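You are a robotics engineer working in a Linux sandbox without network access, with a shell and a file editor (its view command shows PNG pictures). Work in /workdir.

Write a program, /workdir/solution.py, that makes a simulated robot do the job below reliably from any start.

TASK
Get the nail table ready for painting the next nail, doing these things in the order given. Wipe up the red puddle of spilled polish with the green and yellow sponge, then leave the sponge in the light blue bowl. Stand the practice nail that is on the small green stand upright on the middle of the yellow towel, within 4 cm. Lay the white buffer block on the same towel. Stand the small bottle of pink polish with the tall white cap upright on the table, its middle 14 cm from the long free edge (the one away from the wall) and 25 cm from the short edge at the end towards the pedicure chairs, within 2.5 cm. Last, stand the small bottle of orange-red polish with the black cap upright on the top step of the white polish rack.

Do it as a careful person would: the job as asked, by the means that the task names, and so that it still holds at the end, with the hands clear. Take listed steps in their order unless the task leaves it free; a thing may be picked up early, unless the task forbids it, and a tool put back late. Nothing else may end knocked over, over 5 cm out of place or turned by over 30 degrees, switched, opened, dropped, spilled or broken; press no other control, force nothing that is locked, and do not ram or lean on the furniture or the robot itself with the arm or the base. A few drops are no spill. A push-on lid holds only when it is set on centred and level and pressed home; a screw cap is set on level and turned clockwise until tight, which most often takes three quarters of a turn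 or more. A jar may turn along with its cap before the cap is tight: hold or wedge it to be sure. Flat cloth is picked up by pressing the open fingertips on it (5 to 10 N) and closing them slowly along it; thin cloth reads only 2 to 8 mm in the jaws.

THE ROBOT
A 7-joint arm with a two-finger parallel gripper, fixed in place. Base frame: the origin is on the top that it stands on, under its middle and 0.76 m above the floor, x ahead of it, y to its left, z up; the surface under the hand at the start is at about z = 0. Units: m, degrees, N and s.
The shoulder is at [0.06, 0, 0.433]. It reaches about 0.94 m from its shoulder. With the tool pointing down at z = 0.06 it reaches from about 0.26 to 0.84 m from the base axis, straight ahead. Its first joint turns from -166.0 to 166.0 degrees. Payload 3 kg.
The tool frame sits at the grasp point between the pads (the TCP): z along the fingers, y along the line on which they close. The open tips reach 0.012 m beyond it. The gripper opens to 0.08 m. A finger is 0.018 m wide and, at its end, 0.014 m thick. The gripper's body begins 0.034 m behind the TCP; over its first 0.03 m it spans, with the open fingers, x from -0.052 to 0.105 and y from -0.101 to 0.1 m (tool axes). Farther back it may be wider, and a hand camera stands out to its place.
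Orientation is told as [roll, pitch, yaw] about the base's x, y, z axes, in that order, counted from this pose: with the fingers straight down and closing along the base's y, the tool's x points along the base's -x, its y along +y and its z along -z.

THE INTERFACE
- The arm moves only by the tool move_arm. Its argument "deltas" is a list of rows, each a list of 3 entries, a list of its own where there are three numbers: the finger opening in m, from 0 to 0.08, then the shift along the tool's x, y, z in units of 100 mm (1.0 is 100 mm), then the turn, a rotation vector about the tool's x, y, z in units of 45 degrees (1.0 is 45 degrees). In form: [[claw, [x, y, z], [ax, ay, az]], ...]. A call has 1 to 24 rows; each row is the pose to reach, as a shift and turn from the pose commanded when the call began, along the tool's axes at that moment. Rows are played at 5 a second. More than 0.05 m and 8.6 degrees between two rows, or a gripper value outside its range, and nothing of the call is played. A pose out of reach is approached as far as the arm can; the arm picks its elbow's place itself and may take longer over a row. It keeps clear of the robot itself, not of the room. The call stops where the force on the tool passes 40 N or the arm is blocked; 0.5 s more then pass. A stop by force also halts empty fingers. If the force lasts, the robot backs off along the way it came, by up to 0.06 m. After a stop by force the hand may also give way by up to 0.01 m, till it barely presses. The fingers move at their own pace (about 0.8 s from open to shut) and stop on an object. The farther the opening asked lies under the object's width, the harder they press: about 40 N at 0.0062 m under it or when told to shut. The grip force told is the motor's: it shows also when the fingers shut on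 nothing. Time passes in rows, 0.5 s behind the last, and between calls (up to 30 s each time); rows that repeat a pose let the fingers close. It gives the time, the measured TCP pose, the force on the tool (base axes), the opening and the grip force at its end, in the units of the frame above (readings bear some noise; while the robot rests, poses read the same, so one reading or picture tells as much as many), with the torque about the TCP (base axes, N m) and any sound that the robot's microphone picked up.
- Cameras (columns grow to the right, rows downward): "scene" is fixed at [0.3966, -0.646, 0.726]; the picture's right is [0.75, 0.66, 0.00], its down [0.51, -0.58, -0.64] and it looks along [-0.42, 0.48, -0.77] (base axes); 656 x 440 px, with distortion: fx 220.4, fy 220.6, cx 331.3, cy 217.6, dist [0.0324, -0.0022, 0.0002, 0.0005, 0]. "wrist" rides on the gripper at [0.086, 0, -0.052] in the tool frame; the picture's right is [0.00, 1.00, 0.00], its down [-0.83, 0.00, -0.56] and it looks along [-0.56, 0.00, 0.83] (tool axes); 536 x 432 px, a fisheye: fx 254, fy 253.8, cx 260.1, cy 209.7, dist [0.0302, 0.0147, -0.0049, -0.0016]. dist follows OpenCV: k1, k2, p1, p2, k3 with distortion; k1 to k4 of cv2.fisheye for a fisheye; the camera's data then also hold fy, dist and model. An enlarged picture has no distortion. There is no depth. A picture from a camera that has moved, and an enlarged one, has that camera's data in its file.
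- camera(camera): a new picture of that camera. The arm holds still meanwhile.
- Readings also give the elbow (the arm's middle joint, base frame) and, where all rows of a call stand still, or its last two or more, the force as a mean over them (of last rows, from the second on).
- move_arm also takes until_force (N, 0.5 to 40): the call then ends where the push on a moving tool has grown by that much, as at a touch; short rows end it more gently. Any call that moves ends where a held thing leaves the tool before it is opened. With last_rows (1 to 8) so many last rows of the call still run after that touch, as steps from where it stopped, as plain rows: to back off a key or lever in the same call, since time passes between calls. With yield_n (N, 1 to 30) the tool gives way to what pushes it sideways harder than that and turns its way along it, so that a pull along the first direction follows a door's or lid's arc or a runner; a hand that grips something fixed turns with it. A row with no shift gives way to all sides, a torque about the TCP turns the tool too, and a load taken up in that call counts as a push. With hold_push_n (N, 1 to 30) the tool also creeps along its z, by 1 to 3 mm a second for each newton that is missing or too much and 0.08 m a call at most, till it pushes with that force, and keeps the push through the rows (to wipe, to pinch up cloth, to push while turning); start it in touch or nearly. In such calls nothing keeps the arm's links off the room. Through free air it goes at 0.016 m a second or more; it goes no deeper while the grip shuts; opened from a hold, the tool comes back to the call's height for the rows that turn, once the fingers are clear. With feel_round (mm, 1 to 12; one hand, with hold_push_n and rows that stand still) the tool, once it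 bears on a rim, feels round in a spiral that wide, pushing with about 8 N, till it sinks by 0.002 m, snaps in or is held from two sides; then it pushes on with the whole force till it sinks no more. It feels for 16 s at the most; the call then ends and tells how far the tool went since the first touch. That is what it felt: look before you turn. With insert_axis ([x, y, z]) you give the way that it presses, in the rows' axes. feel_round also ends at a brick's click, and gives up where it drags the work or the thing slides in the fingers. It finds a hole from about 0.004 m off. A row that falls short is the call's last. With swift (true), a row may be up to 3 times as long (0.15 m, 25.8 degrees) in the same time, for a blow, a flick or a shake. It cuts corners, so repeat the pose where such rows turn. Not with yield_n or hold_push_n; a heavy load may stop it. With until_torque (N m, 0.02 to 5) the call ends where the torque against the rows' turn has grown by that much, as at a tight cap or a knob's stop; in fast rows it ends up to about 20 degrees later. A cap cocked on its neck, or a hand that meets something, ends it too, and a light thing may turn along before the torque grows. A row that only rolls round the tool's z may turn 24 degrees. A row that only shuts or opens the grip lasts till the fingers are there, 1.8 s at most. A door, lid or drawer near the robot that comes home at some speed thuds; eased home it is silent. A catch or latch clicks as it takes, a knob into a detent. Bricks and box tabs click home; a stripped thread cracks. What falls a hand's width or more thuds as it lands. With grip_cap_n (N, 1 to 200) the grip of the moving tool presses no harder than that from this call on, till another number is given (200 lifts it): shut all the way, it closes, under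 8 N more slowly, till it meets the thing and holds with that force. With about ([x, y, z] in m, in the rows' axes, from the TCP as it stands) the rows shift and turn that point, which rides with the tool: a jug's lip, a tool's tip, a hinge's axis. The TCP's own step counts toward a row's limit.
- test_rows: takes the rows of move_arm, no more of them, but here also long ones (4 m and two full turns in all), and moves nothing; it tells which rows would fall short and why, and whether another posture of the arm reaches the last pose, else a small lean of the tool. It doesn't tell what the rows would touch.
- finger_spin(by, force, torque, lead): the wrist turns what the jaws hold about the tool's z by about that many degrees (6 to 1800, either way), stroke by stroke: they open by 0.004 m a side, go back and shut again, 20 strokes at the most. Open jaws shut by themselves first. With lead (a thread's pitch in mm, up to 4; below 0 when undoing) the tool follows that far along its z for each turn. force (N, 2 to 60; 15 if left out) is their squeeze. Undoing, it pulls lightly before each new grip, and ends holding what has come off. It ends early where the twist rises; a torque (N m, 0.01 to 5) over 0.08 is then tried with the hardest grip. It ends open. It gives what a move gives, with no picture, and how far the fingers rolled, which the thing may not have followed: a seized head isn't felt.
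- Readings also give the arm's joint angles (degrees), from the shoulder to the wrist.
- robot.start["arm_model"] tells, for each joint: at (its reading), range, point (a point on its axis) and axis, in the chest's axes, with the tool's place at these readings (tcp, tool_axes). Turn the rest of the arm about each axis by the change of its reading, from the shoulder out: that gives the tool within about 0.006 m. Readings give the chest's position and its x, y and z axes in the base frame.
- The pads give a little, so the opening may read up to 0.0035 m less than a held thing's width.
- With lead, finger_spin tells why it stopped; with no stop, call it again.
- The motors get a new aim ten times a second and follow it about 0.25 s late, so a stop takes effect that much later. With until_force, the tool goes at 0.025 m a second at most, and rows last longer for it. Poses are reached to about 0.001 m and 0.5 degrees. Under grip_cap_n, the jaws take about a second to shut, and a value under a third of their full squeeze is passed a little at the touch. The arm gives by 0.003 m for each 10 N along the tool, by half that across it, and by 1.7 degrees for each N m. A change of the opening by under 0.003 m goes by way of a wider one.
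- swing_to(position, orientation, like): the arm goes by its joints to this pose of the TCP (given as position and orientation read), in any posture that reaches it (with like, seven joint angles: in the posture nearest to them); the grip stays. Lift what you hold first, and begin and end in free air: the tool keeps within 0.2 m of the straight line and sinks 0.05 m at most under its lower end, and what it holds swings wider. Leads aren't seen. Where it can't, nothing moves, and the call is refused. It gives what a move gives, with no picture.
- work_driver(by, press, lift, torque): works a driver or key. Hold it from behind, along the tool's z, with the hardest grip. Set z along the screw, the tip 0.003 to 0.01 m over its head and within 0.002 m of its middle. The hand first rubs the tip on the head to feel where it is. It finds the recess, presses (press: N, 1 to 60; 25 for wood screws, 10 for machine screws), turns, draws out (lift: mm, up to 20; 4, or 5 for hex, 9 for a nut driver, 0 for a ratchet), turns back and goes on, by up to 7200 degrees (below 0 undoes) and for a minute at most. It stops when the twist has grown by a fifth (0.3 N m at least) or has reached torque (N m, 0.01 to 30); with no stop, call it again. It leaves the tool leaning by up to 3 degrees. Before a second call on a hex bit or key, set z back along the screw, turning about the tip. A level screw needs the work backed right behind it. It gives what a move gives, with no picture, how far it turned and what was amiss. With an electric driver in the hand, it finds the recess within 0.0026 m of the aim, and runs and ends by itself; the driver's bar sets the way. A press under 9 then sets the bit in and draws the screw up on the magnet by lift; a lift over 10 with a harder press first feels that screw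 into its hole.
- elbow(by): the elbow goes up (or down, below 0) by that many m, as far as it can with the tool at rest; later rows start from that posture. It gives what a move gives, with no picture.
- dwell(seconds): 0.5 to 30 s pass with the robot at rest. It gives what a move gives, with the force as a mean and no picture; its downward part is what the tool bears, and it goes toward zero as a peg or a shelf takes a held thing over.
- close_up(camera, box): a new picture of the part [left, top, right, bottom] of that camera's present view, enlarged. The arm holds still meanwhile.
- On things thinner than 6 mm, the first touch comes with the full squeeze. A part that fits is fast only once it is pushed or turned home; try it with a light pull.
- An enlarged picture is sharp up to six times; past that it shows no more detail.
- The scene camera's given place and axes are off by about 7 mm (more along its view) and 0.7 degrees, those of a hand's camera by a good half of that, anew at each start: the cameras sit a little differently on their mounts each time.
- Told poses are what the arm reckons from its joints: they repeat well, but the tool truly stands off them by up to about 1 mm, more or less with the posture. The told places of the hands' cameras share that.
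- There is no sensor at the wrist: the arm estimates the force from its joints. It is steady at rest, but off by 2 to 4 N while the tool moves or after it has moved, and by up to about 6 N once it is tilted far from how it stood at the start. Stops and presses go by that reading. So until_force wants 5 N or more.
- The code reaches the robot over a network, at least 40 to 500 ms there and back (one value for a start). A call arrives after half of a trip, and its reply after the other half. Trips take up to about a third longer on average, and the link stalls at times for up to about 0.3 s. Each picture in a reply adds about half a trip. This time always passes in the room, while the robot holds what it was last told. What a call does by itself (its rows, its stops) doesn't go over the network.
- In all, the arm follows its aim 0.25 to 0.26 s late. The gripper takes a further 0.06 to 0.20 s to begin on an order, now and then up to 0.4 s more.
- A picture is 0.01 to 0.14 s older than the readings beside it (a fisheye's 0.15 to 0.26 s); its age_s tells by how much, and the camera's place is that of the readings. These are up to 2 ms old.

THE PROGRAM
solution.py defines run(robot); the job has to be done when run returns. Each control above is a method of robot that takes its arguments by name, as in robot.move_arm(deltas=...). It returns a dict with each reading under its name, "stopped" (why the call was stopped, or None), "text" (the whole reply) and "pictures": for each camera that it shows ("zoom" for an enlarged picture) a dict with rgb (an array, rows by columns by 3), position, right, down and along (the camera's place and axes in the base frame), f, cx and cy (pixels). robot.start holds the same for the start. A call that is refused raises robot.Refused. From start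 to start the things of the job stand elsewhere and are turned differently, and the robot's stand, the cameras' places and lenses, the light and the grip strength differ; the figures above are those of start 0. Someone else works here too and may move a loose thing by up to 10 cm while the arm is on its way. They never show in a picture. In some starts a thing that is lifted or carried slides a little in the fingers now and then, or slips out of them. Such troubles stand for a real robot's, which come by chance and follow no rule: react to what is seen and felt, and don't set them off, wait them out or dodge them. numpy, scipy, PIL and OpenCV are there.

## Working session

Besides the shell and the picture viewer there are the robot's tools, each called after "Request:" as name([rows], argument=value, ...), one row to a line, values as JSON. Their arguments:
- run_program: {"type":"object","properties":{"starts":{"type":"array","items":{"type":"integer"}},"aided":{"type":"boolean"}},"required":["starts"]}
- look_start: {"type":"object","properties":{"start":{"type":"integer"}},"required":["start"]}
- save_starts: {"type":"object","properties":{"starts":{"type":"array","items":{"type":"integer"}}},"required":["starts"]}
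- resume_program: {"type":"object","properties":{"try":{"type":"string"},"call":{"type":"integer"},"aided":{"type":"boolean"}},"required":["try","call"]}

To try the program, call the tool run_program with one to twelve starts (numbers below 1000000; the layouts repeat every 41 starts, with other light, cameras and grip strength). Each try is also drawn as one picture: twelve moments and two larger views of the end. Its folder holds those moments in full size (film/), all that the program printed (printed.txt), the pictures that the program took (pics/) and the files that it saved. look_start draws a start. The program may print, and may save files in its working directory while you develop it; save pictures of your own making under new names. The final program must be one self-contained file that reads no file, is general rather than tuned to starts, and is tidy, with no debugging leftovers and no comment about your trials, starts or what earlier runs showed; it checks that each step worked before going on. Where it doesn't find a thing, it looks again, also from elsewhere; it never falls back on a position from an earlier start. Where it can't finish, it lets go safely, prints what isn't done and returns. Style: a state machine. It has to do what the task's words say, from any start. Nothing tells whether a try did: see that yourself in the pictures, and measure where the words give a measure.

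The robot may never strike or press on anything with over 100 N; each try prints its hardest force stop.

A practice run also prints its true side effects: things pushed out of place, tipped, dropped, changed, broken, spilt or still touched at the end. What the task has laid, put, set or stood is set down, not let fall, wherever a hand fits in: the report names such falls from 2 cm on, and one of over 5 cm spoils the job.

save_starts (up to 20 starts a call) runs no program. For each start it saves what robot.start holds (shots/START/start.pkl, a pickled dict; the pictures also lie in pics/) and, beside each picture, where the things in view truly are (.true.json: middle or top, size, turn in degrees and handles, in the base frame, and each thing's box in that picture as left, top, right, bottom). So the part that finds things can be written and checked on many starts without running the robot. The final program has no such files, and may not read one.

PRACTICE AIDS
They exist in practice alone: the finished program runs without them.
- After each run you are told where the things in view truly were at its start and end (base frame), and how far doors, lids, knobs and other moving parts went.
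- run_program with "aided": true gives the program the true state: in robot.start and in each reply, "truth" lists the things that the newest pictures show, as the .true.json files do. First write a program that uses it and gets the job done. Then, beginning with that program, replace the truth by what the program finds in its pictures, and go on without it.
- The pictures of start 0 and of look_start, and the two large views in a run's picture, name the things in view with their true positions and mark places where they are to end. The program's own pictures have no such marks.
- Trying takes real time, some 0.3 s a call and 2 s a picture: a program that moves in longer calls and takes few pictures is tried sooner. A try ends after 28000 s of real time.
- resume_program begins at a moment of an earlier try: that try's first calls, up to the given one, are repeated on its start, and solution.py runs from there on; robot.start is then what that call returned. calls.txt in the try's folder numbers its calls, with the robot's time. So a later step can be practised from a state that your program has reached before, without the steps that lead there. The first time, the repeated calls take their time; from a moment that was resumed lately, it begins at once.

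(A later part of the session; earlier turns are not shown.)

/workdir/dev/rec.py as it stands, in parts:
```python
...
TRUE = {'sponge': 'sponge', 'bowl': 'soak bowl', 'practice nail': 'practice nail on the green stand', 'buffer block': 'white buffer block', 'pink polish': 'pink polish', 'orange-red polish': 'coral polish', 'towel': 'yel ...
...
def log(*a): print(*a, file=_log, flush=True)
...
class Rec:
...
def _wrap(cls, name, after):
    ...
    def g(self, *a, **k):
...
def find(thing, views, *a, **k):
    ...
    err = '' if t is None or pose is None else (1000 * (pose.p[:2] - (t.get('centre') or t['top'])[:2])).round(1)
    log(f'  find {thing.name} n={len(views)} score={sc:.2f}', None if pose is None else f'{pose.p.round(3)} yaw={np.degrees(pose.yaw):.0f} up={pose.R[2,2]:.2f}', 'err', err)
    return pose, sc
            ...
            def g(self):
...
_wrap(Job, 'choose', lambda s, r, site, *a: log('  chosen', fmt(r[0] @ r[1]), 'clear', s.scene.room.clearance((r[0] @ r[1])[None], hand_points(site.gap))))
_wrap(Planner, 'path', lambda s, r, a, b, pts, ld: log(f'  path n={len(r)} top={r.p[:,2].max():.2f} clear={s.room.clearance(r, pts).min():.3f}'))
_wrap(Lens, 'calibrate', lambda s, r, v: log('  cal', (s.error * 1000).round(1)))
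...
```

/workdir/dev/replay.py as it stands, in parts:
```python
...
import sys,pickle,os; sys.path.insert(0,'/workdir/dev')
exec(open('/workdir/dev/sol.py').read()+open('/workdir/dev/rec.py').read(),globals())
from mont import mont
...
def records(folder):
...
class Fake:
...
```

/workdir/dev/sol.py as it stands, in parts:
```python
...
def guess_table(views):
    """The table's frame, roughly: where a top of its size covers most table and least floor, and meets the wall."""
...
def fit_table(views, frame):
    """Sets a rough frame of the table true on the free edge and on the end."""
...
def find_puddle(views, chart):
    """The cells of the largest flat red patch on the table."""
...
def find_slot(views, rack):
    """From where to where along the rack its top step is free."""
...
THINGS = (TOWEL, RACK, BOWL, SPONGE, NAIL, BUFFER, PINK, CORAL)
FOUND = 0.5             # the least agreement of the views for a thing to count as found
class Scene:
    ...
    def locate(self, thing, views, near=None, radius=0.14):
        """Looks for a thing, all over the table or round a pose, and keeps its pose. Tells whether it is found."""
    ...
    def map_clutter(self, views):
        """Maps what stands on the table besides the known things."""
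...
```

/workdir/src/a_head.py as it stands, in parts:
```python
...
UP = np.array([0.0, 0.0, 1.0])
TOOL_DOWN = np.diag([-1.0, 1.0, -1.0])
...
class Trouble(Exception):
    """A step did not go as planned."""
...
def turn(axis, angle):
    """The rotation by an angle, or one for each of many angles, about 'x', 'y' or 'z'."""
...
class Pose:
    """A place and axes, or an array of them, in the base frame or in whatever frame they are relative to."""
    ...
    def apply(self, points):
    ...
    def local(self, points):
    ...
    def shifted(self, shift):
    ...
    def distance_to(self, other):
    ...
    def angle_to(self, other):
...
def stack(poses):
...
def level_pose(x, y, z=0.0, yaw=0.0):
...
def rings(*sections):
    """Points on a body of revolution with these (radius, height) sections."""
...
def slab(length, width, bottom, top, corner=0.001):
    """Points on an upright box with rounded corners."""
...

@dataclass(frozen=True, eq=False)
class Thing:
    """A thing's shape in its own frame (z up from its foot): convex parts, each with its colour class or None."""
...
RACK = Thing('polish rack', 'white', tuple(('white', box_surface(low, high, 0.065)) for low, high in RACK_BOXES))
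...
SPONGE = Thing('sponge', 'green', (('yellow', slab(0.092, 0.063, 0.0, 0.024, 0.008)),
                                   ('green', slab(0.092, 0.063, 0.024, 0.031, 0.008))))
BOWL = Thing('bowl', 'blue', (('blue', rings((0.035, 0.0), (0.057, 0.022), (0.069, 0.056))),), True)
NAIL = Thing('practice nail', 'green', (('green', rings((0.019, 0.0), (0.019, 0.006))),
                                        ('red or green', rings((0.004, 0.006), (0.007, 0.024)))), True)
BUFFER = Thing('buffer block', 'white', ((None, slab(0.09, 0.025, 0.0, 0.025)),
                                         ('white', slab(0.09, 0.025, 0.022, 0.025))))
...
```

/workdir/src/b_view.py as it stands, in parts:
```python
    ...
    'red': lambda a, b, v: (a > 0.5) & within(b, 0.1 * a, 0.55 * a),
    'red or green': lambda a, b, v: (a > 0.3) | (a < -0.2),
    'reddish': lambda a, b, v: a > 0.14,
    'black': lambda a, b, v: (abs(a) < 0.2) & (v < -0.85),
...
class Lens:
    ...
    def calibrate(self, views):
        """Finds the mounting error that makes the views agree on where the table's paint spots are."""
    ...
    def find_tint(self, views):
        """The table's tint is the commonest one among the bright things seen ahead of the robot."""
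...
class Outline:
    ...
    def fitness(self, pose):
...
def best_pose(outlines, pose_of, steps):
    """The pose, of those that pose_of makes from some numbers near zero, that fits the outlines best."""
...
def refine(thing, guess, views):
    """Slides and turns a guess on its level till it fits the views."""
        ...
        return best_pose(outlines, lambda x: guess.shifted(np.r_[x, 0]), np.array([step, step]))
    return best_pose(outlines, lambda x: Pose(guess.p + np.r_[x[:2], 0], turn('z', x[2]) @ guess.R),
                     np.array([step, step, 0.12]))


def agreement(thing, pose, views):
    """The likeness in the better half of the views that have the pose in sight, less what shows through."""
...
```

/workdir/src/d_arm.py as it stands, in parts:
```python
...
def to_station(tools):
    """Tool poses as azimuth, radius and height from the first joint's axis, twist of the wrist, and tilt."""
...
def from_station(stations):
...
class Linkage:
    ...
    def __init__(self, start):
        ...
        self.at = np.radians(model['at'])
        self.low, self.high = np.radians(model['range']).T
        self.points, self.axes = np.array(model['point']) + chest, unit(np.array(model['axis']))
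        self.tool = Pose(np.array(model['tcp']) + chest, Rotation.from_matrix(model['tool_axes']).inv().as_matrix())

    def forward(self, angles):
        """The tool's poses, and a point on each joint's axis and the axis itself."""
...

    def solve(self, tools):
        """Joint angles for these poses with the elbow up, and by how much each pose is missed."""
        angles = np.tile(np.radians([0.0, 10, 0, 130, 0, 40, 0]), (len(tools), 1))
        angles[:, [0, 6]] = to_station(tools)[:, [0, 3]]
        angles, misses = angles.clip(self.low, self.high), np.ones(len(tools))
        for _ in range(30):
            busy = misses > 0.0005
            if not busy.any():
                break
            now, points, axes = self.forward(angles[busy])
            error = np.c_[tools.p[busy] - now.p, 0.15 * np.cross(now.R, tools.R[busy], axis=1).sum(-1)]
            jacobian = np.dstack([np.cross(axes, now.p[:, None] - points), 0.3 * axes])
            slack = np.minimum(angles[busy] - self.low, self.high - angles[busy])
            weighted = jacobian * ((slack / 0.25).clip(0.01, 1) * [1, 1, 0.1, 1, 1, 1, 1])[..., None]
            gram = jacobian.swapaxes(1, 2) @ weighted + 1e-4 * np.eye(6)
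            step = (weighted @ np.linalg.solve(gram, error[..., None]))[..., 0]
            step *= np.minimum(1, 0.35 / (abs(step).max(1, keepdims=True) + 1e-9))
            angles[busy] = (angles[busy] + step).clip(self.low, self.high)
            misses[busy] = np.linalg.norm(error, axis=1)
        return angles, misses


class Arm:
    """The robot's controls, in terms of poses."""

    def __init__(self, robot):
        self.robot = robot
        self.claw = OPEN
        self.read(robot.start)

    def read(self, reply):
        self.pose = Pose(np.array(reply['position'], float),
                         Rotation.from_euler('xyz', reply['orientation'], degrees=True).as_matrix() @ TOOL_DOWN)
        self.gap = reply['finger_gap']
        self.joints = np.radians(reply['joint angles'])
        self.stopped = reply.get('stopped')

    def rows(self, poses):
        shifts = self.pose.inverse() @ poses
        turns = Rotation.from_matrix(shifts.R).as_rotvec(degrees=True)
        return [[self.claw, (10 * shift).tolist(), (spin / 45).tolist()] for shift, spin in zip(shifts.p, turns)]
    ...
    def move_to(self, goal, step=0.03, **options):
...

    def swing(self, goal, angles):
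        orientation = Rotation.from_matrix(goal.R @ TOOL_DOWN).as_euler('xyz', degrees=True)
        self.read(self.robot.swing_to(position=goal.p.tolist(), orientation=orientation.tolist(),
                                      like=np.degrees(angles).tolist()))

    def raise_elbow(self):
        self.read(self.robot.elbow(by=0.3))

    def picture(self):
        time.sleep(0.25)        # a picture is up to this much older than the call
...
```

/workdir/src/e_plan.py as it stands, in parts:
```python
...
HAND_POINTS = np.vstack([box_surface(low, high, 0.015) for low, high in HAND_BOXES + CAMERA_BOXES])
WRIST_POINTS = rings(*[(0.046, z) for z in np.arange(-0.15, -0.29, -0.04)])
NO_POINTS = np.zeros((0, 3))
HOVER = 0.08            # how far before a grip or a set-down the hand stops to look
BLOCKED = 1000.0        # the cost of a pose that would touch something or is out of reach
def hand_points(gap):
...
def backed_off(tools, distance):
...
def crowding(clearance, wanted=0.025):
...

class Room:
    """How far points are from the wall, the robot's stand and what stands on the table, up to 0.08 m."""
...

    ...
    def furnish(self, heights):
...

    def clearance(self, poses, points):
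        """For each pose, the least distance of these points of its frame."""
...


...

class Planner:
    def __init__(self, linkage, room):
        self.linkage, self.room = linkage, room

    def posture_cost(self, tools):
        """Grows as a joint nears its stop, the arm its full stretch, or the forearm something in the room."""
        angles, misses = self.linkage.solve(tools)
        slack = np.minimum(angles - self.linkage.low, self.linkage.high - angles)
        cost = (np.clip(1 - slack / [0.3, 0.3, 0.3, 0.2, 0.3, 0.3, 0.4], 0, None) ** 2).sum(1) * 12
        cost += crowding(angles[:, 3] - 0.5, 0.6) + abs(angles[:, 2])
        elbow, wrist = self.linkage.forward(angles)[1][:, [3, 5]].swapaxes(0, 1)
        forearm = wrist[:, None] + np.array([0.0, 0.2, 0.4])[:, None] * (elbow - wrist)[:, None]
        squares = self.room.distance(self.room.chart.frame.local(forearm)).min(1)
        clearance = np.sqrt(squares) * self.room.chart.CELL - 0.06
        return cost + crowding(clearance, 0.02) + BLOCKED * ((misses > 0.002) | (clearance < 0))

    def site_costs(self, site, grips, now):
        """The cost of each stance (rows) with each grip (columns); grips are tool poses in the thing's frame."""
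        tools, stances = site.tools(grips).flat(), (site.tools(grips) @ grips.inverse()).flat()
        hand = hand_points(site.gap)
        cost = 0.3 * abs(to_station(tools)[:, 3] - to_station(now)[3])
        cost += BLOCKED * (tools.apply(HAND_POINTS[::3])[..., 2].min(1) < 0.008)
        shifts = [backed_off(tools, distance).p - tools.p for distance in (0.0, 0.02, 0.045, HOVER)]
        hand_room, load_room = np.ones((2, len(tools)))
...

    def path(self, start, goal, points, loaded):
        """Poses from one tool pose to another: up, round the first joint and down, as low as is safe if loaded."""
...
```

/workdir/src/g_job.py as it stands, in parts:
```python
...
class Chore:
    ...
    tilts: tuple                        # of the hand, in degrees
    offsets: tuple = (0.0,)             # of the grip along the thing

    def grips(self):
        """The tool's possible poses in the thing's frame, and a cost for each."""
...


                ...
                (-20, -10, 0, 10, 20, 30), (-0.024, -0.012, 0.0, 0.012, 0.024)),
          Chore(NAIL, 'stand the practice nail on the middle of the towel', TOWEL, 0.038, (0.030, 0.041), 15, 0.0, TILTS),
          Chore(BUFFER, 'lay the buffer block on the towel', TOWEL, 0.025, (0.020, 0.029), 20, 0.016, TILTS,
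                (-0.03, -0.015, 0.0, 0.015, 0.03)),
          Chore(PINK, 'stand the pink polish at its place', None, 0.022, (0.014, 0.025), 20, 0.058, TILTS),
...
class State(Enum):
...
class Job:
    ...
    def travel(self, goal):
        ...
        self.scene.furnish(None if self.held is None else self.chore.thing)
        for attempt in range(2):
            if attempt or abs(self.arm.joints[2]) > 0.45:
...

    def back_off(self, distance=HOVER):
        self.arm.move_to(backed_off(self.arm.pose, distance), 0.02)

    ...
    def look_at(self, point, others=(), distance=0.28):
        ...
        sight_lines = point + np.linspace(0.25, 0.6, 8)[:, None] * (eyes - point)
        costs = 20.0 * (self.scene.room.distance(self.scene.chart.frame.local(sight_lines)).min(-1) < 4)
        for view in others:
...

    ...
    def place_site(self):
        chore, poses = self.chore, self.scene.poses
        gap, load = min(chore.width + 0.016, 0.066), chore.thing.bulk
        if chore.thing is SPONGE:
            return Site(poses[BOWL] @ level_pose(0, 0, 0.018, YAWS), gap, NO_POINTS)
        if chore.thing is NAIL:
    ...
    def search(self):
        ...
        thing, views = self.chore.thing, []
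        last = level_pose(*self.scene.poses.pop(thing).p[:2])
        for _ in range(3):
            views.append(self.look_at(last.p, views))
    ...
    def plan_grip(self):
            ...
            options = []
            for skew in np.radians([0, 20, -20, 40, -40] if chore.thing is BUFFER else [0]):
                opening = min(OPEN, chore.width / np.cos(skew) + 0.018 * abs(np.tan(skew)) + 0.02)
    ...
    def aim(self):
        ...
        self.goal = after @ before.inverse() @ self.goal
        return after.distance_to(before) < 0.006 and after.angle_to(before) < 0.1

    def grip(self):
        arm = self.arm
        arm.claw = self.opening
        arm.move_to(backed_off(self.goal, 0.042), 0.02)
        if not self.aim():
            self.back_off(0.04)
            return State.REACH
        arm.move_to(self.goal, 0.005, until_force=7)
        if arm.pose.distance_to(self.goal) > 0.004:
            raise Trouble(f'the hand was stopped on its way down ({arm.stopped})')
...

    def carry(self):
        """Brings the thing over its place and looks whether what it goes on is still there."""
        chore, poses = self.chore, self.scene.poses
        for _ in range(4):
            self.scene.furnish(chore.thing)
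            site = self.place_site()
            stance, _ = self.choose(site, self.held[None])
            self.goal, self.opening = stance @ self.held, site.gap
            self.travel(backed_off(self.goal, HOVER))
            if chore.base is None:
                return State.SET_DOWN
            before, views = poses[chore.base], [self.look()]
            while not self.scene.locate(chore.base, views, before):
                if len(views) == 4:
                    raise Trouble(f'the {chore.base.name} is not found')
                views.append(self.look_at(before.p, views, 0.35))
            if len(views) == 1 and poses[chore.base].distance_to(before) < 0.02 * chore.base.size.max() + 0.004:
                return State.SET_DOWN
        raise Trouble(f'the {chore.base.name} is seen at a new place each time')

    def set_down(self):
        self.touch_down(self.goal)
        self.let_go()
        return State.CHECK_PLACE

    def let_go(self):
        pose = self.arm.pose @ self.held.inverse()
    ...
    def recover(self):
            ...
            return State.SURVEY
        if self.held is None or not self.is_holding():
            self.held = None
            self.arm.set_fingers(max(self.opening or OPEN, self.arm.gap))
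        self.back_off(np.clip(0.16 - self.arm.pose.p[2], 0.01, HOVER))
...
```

View /workdir/dev/m.png

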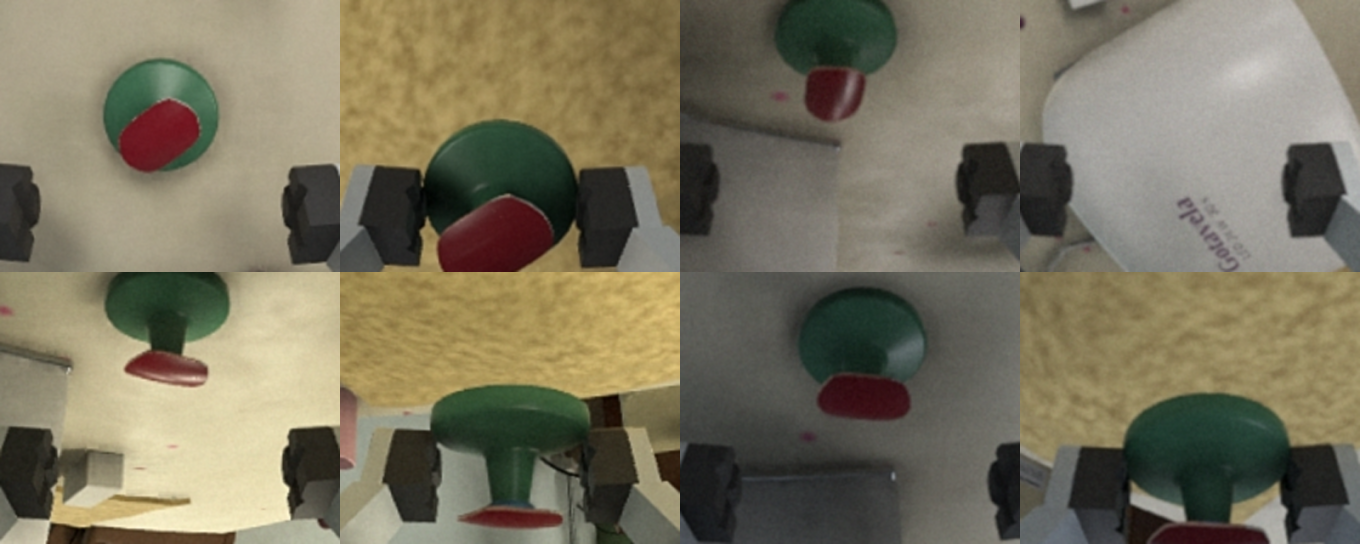

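```bash
cd /workdir; cat > dev/ed.py <<'E'
def sub(f,a,b,n=1):
    f='/workdir/src/'+f if '/' not in f else f
    s=open(f).read(); assert s.count(a)>=1,(f,a[:80]); open(f,'w').write(s.replace(a,b) if n==0 else s.replace(a,b,n))
def between(f,a,b,new):
    """replace from the start of a up to (not including) b; b=None -> to the end"""
    f='/workdir/src/'+f if '/' not in f else f
    s=open(f).read(); i=s.index(a); j=len(s) if b is None else s.index(b,i+1); open(f,'w').write(s[:i]+new+s[j:])
E
cat > dev/e1.py <<'E'
from ed import *
sub('a_head.py',"@dataclass(frozen=True, eq=False)\nclass Thing","@dataclass(frozen=True, eq=False, repr=False)\nclass Thing")
between('a_head.py',"NAIL = Thing","BUFFER = ","""NAIL = Thing('practice nail', 'green', (('green', rings((0.019, 0.0), (0.019, 0.004), (0.006, 0.009))),
                                        ('green', rings((0.0045, 0.009), (0.0045, 0.022))),
                                        ('red', slab(0.025, 0.015, 0.023, 0.025, 0.006))))
""")
sub('b_view.py',"    'red or green': lambda a, b, v: (a > 0.3) | (a < -0.2),\n","")
sub('b_view.py',"""    return best_pose(outlines, lambda x: Pose(guess.p + np.r_[x[:2], 0], turn('z', x[2]) @ guess.R),
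                     np.array([step, step, 0.12]))
""","""    if thing is NAIL:       # its round foot tells nothing of how the nail is turned
        guess = best_pose(outlines, lambda x: guess.shifted(np.r_[x, 0]), np.array([step, step]))
        guess = max((Pose(guess.p, turn('z', yaw) @ guess.R) for yaw in np.arange(6) * np.pi / 6),
                    key=lambda pose: sum(outline.fitness(pose) for outline in outlines))
    return best_pose(outlines, lambda x: Pose(guess.p + np.r_[x[:2], 0], turn('z', x[2]) @ guess.R),
                     np.array([step, step, 0.12]))
""")
between('d_arm.py',"    def solve(self, tools):","class Arm:",'''    def solve(self, tools):
        """Joint angles for these poses, elbow up and wrist not turned over, and whether each pose is reached."""
        angles, misses = self.descend(tools, 40.0)
        again = np.flatnonzero((misses > 0.002) | (abs(angles[:, 4]) > 1.3) | (abs(angles[:, 2]) > 0.3))
        if len(again):
            others, other_misses = self.descend(tools[again], -25.0)
            better = (other_misses < 0.002) & ((misses[again] > 0.002) | (self.strain(others) < self.strain(angles[again])))
            angles[again[better]], misses[again[better]] = others[better], other_misses[better]
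        return angles, misses < 0.002

    def descend(self, tools, wrist_bend):
        """Damped least squares from a posture with this bend of the wrist, in degrees."""
        angles = np.tile(np.radians([0.0, 20, 0, 130, 0, wrist_bend, 0]), (len(tools), 1))
        angles[:, [0, 6]] = to_station(tools)[:, [0, 3]]
        angles, misses = angles.clip(self.low, self.high), np.ones(len(tools))
        for _ in range(30):
            busy = misses > 0.0005
            if not busy.any():
                break
            now, points, axes = self.forward(angles[busy])
            error = np.c_[tools.p[busy] - now.p, 0.15 * np.cross(now.R, tools.R[busy], axis=1).sum(-1)]
            jacobian = np.dstack([np.cross(axes, now.p[:, None] - points), 0.3 * axes])
            slack = np.minimum(angles[busy] - self.low, self.high - angles[busy])
            weighted = jacobian * ((slack / 0.25).clip(0.01, 1) * [1, 1, 0.15, 1, 1, 1, 1])[..., None]
            gram = jacobian.swapaxes(1, 2) @ weighted + 1e-4 * np.eye(6)
            step = (weighted @ np.linalg.solve(gram, error[..., None]))[..., 0]
            step *= np.minimum(1, 0.35 / (abs(step).max(1, keepdims=True) + 1e-9))
            angles[busy] = (angles[busy] + step).clip(self.low, self.high)
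            misses[busy] = np.linalg.norm(error, axis=1)
        return angles, misses

    def strain(self, angles):
        """Grows as a joint nears its stop, the arm its full stretch, and as elbow and wrist turn aside."""
        slack = np.minimum(angles - self.low, self.high - angles)
        stops = (np.clip(1 - slack / [0.3, 0.3, 0.3, 0.2, 0.3, 0.3, 0.4], 0, None) ** 2).sum(1)
        stretch = np.clip(1.1 - angles[:, 3], 0, None) ** 2
        return 10 * stops + 25 * stretch + 2 * abs(angles[:, 2]) + 0.5 * angles[:, 4] ** 2


''')
sub('d_arm.py',"        self.low, self.high = np.radians(model['range']).T\n","""        self.low, self.high = np.radians(model['range']).T
        self.low[4], self.high[4] = -1.9, 1.9       # farther round, the wrist would be turned over
""")
between('d_arm.py',"    def swing(self, goal, angles):","    def picture",'''    def swing(self, goal, angles):
        """Goes by the joints to a pose, in the posture of these angles. Tells whether it got there."""
        orientation = Rotation.from_matrix(goal.R @ TOOL_DOWN).as_euler('xyz', degrees=True)
        self.read(self.robot.swing_to(position=goal.p.tolist(), orientation=orientation.tolist(),
                                      like=np.degrees(angles).tolist()))
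        return not self.stopped

''')
sub('e_plan.py',"WRIST_POINTS = rings(*[(0.046, z) for z in np.arange(-0.15, -0.29, -0.04)])\n","""WRIST_POINTS = rings(*[(0.046, z) for z in np.arange(-0.15, -0.29, -0.04)])
WRIST_ORBIT = rings((0.088, -0.207))        # where the wrist's middle may come to lie when the wrist is straight
""")
sub('e_plan.py','''    def clearance(self, poses, points):''','''    def clearance_at(self, points):
        """For each row of points in the base frame, their least distance."""
        return np.sqrt(self.distance(self.chart.frame.local(points)).min(-1)) * self.chart.CELL

    def clearance(self, poses, points):''')
between('e_plan.py',"class Planner:","    def site_costs",'''class Planner:
    def __init__(self, linkage, room):
        self.linkage, self.room = linkage, room
        self.shunned = []           # tool poses that the hand failed to get to

    def forearm_clearance(self, angles):
        _, points, axes = self.linkage.forward(angles)
        elbow, wrist, across = points[:, 3], points[:, 5], axes[:, 5]
        middles = [wrist + share * (elbow - wrist) + side * across for share in (0, 0.2, 0.4) for side in (-0.06, 0.06)]
        return self.room.clearance_at(np.stack(middles, 1)) - 0.055

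    def posture_cost(self, tools):
        angles, reached = self.linkage.solve(tools)
        clearance = self.forearm_clearance(angles)
        straightness = np.clip(1 - abs(angles[:, 5]) / 0.45, 0, 1)
        orbit = self.room.clearance(tools, WRIST_ORBIT) - 0.055
        return (self.linkage.strain(angles) + crowding(clearance) + straightness * (1 + crowding(orbit))
                + BLOCKED * (~reached | (clearance < 0.004)))

''')
sub('e_plan.py',"        shifts = [backed_off(tools, distance)","""        for pose in self.shunned:
            cost += 60 * ((tools.distance_to(pose) < 0.02) & (tools.angle_to(pose) < 0.3))
        shifts = [backed_off(tools, distance)""")
between('e_plan.py',"    def path(self",None,'''    def path(self, start, angles, goal, points, loaded):
        """The poses and postures through which the arm swings from one tool pose to another.

        It goes up, round the first joint and down, as low as is safe if it is loaded. What is checked against the
        room is the way that these points of the tool's frame take as the joints turn evenly from stop to stop.
        """
        ends, routes = to_station(stack([start, goal])), []
        for cruise, (near, far) in itertools.product((0.0, 0.13, 0.16, 0.19, 0.23, 0.28, 0.34),
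                                                     ((0.0, 1.0), (0.3, 0.58), (0.35, 0.4))):
            raised = np.maximum(ends, [-np.inf, near, cruise, -np.inf, -np.inf])
            drawn_in = np.minimum(raised, [np.inf, far, np.inf, np.inf, np.inf])
            stops = [ends[0]]
            for corner in raised[0], drawn_in[0], drawn_in[1], raised[1]:
                if min(hops(stops[-1], corner), hops(corner, ends[1])) > 0.08:
                    stops += list(np.linspace(stops[-1], corner, 2 + int(hops(stops[-1], corner)))[1:])
            stops += list(np.linspace(stops[-1], ends[1], 2 + int(hops(stops[-1], ends[1])))[1:])
            if not any(np.array_equal(stops[1:], route) for route in routes):
                routes.append(np.array(stops[1:]))
        postures, reached = self.linkage.solve(from_station(np.vstack(routes)))
        postures[~reached], options = np.nan, []
        for route, stops in zip(routes, np.split(postures, np.cumsum([len(route) for route in routes]))):
            if np.isfinite(stops).all():
                options.append((self.way_cost(np.vstack([angles, stops]), points, loaded), route, stops))
        cost, route, stops = min(options, key=lambda option: option[0], default=(BLOCKED, None, None))
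        if cost >= BLOCKED:
            raise Trouble('there is no free way')
        return from_station(route), stops

    def way_cost(self, stops, points, loaded):
        angles = np.vstack([np.linspace(a, b, 2 + int(abs((b - a) / [1, 1, 1.5, 1.5, 3, 3, 4]).max() / 0.02))
                            for a, b in zip(stops, stops[1:])])
        tools = self.linkage.forward(angles)[0]
        over_table = tools.p[:, 2] + (tools.R[:, 2] @ points.T).min(1) - 0.02
        clearance = np.minimum.reduce([self.room.clearance(tools, points), self.forearm_clearance(angles) + 0.015,
                                       over_table])
        if clearance.min() < min(0.01, clearance[0], clearance[-1]):
            return BLOCKED
        return min(0.3 * crowding(clearance, 0.04).sum() + 0.02 * len(angles) + 0.5 * len(stops)
                   + 15 * loaded * tools.p[:, 2].mean(), BLOCKED - 1)
''')
sub('e_plan.py',"class Room:",'''def hops(a, b):
    """How many swings the way from one station to another is worth."""
    return abs((b - a) / [min(0.9, 0.35 / max(a[1], b[1])), 0.22, 0.22, 1.3, 0.7]).max()


class Room:''')
between('g_job.py',"        for attempt in range(2):","    def back_off",'''        arm = self.arm
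        for pose, angles in zip(*self.planner.path(arm.pose, arm.joints, goal, points, self.held is not None)):
            arrived = arm.swing(pose, angles)
            self.check_hold()
            if not arrived:
                raise Trouble(f'the hand did not get there ({arm.stopped})')

''')
sub('g_job.py',"20.0 * (self.scene.room.distance(self.scene.chart.frame.local(sight_lines)).min(-1) < 4)","20.0 * (self.scene.room.clearance_at(sight_lines) < 0.008)")
sub('g_job.py',"TOWEL, 0.038, (0.030, 0.041), 15, 0.0, TILTS),","TOWEL, 0.016, (0.008, 0.028), 15, 0.024,\n                TILTS, skews=(0, 20, -20, 40, -40)),")
sub('g_job.py',"(-0.03, -0.015, 0.0, 0.015, 0.03)),","(-0.03, -0.015, 0.0, 0.015, 0.03), (0, 20, -20, 40, -40)),")
sub('g_job.py',"    offsets: tuple = (0.0,)             # of the grip along the thing\n","    offsets: tuple = (0.0,)             # of the grip along the thing\n    skews: tuple = (0,)                 # by which the closing fingers may turn it, in degrees\n")
sub('g_job.py',"np.radians([0, 20, -20, 40, -40] if chore.thing is BUFFER else [0])","np.radians(chore.skews)")
sub('g_job.py',"min(chore.width + 0.016, 0.066), chore.thing.bulk","min(chore.gaps[1] + 0.012, 0.072), chore.thing.bulk")
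sub('g_job.py',"level_pose(0, 0, 0.018, YAWS)","level_pose(0, 0, 0.021, YAWS)")
sub('g_job.py',"        return after.distance_to(before) < 0.006 and after.angle_to(before) < 0.1","        return np.linalg.norm(after.apply(thing.points) - before.apply(thing.points), axis=1).max() < 0.008")
sub('g_job.py',"        last = level_pose(*self.scene.poses.pop(thing).p[:2])\n","        last = level_pose(*self.scene.poses.pop(thing).p[:2])\n")
between('g_job.py',"    def carry(self):","    def set_down",'''    def carry(self):
        """Brings the thing over its place and looks whether what it goes on is still there."""
        chore = self.chore
        for _ in range(3):
            self.scene.furnish(chore.thing)
            site = self.place_site()
            stance, _ = self.choose(site, self.held[None])
            self.goal, self.opening = stance @ self.held, site.gap
            self.travel(backed_off(self.goal, HOVER))
            if chore.base is None or self.is_unmoved(chore.base):
                return State.SET_DOWN
            before, views = self.scene.poses[chore.base], []
            while len(views) < 2 or not self.scene.locate(chore.base, views, before):
                if len(views) == 4:
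                    raise Trouble(f'the {chore.base.name} is not found')
                views.append(self.look_at(before.p, views, 0.35))
        raise Trouble(f'the {chore.base.name} is seen at a new place each time')

    def is_unmoved(self, thing):
        """Looks at a thing that is partly in sight."""
        pose, views = self.scene.poses[thing], [self.look()]
        seen = refine(thing, pose, views)
        before, after = agreement(thing, pose, views), agreement(thing, seen, views)
        return after > FOUND and (after - before < 0.08 or seen.distance_to(pose) < 0.008)

''')
sub('g_job.py',"""        self.touch_down(self.goal)
        self.let_go()
        return State.CHECK_PLACE""","""        self.touch_down(self.goal)
        if self.chore.thing is SPONGE:
            self.arm.move_to(self.arm.pose.shifted(0.006 * UP))     # lets it spring back
        self.let_go()
        return State.CHECK_PLACE""")
sub('g_job.py',"""        if self.held is None or not self.is_holding():
            self.held = None
""","""        if self.arm.stopped and self.goal is not None:
            self.planner.shunned.append(self.goal)
        if self.held is not None and not self.is_holding():
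            self.scene.poses[self.chore.thing] = level_pose(*self.arm.pose.p[:2])
            self.held = None
        if self.held is None:
""")
s=open('/workdir/dev/rec.py').read()
i=s.index("_wrap(Planner, 'path'"); j=s.index("\n",i)
s=s[:i]+"_wrap(Planner, 'path', lambda s, r, a, q, b, pts, ld: log(f'  path n={len(r[0])} top={r[0].p[:,2].max():.2f} cost={s.way_cost(np.vstack([q, r[1]]), pts, ld):.1f} q={np.degrees(r[1][-1]).round().astype(int)}'))"+s[j:]
s=s.replace("'err', err)","'err', err, '' if t is None or pose is None or 'yaw' not in t else f\"tyaw={t['yaw']:.0f}\")")
open('/workdir/dev/rec.py','w').write(s)
E
python dev/e1.py; dev/build.sh dbg; cat > dev/t7.py <<'E'
"""plans the whole job from the survey of recorded tries"""
from replay import *
def surveyed(folder):
    recs=records(folder); job=Job(Fake(recs,None)); views=[]
    for n,k,d in recs[1:]:
        if isinstance(d,dict) and 'position' in d: job.arm.read(d)
        if n=='camera':
            job.arm.picture=lambda:d['pictures']['wrist']; v=job.look(); v.rgb=d['pictures']['wrist']['rgb']; v.n=len(views); views.append(v)
            if len(views)==11: break
    job.lens.find_tint(views[:3]); job.lens.calibrate(views[:3]); f=guess_table(views[:3]); job.lens.calibrate(views); job.settle(fit_table(views,f)); sc=job.scene
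    ok=[sc.locate(t,views) for t in THINGS]; assert all(ok),ok
    sc.slot=find_slot(views,sc.poses[RACK]); job.spill=sc.puddle=find_puddle(views,sc.chart); sc.map_clutter(views); job.views=views
    job.truth={t['name']:t for t in recs[0][2].get('truth',[])}
    return job
def f2(t): s = to_station(t); return f'r={s[1]:.2f} tw={np.degrees(s[3]):.0f} ti={np.degrees(s[4]):.0f}'
def plan_all(job):
    sc=job.scene
    def go(g,pts,ld):
        P,Q=job.planner.path(job.arm.pose,job.arm.joints,backed_off(g,HOVER),pts,ld); c=job.planner.way_cost(np.vstack([job.arm.joints,Q]),pts,ld); job.arm.pose,job.arm.joints=P[-1],Q[-1]
        return f'[{len(P)} {P.p[:,2].max():.2f} {c:.0f} j5,6={np.degrees(Q[-1][4]):.0f},{np.degrees(Q[-1][5]):.0f}]'
    while job.chores:
        t0=time.time(); th=job.chore.thing; o=th.name[:4]
        try:
            job.plan_grip(); o+=f' {f2(job.goal)} off={job.next_hold.p[0]} op={job.opening:.3f} c={sc.room.clearance(job.goal[None],hand_points(job.opening))[0]:.3f}'
            sc.furnish(); o+=go(job.goal,hand_points(.05),False)
            job.held=job.next_hold; sc.furnish(th)
            for site in ([job.wipe_site()] if th is SPONGE else [])+[job.place_site()]:
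                st,_=job.choose(site,job.held[None]); g=st@job.held
                o+=f' | {f2(g)} c={sc.room.clearance(g[None],hand_points(site.gap))[0]:.3f}'+go(g,np.vstack([hand_points(.04),job.held.local(th.bulk)]),True)
            sc.poses[th]=st
        except Trouble as e: o+=' !!! '+str(e)
        print('  ',o,f'{time.time()-t0:.1f}s'); job.chores.pop(0); job.spill=job.spill*False; job.held=None
if __name__=='__main__':
    import replay as R; R.__dict__['_log']=open('/dev/null','w')
    for f in sys.argv[1:]:
        job=surveyed('runs/'+f); n=job.scene.poses[NAIL]; t=job.truth[TRUE[NAIL.name]]
        print(f,'nail',(n.p[:2]-t['centre'][:2]).round(4),round(np.degrees(n.yaw)-t['yaw'])%180,round(agreement(NAIL,n,job.views),2)); plan_all(job)
E
python dev/t7.py 012_start{5,9,16,17,35}
```

```text
012_start5 nail [0.0015 0.0014] 26 0.79
   spon !!! the hand has no room to take the sponge 0.8s
   prac r=0.36 tw=-48 ti=-10 off=0.0 op=0.036 c=0.008[1 0.10 2 j5,6=-36,-12] | r=0.63 tw=-82 ti=-10 c=0.080[4 0.23 7 j5,6=16,30] 0.6s
   buff r=0.40 tw=-83 ti=0 off=0.015 op=0.045 c=0.024[2 0.10 2 j5,6=-0,3] | r=0.70 tw=-75 ti=0 c=0.026[2 0.10 4 j5,6=0,40] 1.1s
   pink r=0.17 tw=53 ti=40 off=0.0 op=0.042 c=0.016[5 0.19 5 j5,6=32,42] | r=0.50 tw=44 ti=40 c=0.080[4 0.16 7 j5,6=22,70] 0.6s
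   oran r=0.20 tw=-181 ti=-30 off=0.0 op=0.042 c=0.071[5 0.23 5 j5,6=-0,36] | r=0.53 tw=25 ti=-30 c=0.010[4 0.20 9 j5,6=65,-17] 0.6s
012_start9 nail [-0.0003  0.0025] 31 0.69
   spon r=0.33 tw=-21 ti=0 off=0.0 op=0.080 c=0.004[1 0.10 2 j5,6=0,-4] | r=0.31 tw=17 ti=0 c=0.063[1 0.11 3 j5,6=0,-6] | r=0.34 tw=19 ti=0 c=0.004[3 0.13 5 j5,6=0,1] 0.8s
   prac r=0.40 tw=-36 ti=-10 off=0.0 op=0.036 c=0.011[3 0.12 4 j5,6=-32,-9] | r=0.78 tw=-27 ti=-10 c=0.075[4 0.19 7 j5,6=6,37] 0.8s
   buff r=0.47 tw=89 ti=30 off=0.0 op=0.053 c=0.008[4 0.23 5 j5,6=51,33] | r=0.69 tw=81 ti=30 c=0.024[4 0.23 8 j5,6=30,58] 1.3s
   pink r=0.29 tw=1 ti=20 off=0.0 op=0.042 c=0.024[3 0.14 3 j5,6=1,30] | r=0.66 tw=44 ti=20 c=0.033[2 0.14 5 j5,6=13,63] 0.5s
   oran r=0.27 tw=-158 ti=-30 off=0.0 op=0.042 c=0.068[5 0.16 5 j5,6=13,41] | r=0.56 tw=30 ti=-30 c=0.016[5 0.20 9 j5,6=65,-4] 0.6s
012_start16 nail [0.0015 0.0019] 128 0.73
   spon r=0.30 tw=-46 ti=10 off=0.0 op=0.080 c=0.049[1 0.10 2 j5,6=-35,8] | r=0.31 tw=-21 ti=10 c=0.057[1 0.10 3 j5,6=-15,10] | r=0.35 tw=-3 ti=10 c=0.004[2 0.13 4 j5,6=-1,19] 0.8s
   prac r=0.30 tw=-86 ti=-10 off=0.0 op=0.036 c=0.009[2 0.11 3 j5,6=-63,-5] | r=0.63 tw=-92 ti=-10 c=0.080[4 0.23 8 j5,6=15,33] 0.7s
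   buff !!! the hand has no room to take the buffer block 1.0s
   pink r=0.17 tw=-127 ti=-40 off=0.0 op=0.042 c=0.014[5 0.23 5 j5,6=33,42] | r=0.50 tw=-136 ti=-40 c=0.080[4 0.23 8 j5,6=22,70] 0.6s
   oran r=0.20 tw=0 ti=30 off=0.0 op=0.042 c=0.061[5 0.23 5 j5,6=0,36] | r=0.49 tw=-113 ti=30 c=0.016[3 0.20 5 j5,6=-62,31] 0.6s
012_start17 nail [-0.0002  0.    ] 165 0.79
   spon r=0.36 tw=9 ti=20 off=0.0 op=0.080 c=0.004[1 0.10 2 j5,6=5,31] | r=0.35 tw=22 ti=20 c=0.066[1 0.10 3 j5,6=12,30] | r=0.28 tw=40 ti=20 c=0.004[4 0.19 7 j5,6=28,24] 0.9s
   prac !!! the hand has no room to take the practice nail 0.8s
   buff r=0.51 tw=-14 ti=20 off=0.0 op=0.045 c=0.080[6 0.23 7 j5,6=-5,46] | r=0.79 tw=-159 ti=20 c=0.054[2 0.10 4 j5,6=-13,23] 1.8s
   pink r=0.38 tw=-119 ti=0 off=0.0 op=0.042 c=0.026[2 0.14 3 j5,6=-0,7] | r=0.75 tw=-117 ti=0 c=0.080[2 0.14 5 j5,6=-0,50] 0.6s
   oran r=0.34 tw=-143 ti=-30 off=0.0 op=0.042 c=0.054[4 0.19 4 j5,6=20,45] | r=0.60 tw=29 ti=-30 c=0.012[4 0.20 8 j5,6=-73,7] 0.5s
012_start35 nail [-0.0001  0.0017] 172 0.74
   spon r=0.35 tw=-15 ti=0 off=0.0 op=0.080 c=0.023[2 0.19 3 j5,6=-0,-1] | r=0.40 tw=-41 ti=0 c=0.056[1 0.11 5 j5,6=-0,4] | r=0.50 tw=-39 ti=0 c=0.004[2 0.13 4 j5,6=-0,17] 0.7s
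   prac r=0.29 tw=-106 ti=-10 off=0.0 op=0.036 c=0.018[2 0.11 3 j5,6=-58,1] | r=0.45 tw=-161 ti=-10 c=0.077[5 0.23 9 j5,6=6,26] 0.8s
   buff r=0.36 tw=110 ti=40 off=0.015 op=0.053 c=0.016[6 0.19 8 j5,6=87,35] | r=0.53 tw=35 ti=40 c=0.022[5 0.23 12 j5,6=17,74] 1.1s
   pink r=0.17 tw=-19 ti=40 off=0.0 op=0.042 c=0.014 !!! there is no free way 0.3s
   oran r=0.26 tw=-161 ti=-30 off=0.0 op=0.042 c=0.044[6 0.23 6 j5,6=11,40] | r=0.53 tw=7 ti=-30 c=0.013[5 0.20 7 j5,6=16,-21] 0.5s
```

```bash
cd /workdir && ls && wc -l src/*.py
```

```text
dev
pics
runs
shots
solution.py
src
start0
  200 src/a_head.py
  291 src/b_view.py
  137 src/c_table.py
  144 src/d_arm.py
  167 src/e_plan.py
   77 src/f_scene.py
  466 src/g_job.py
 1482 total
```

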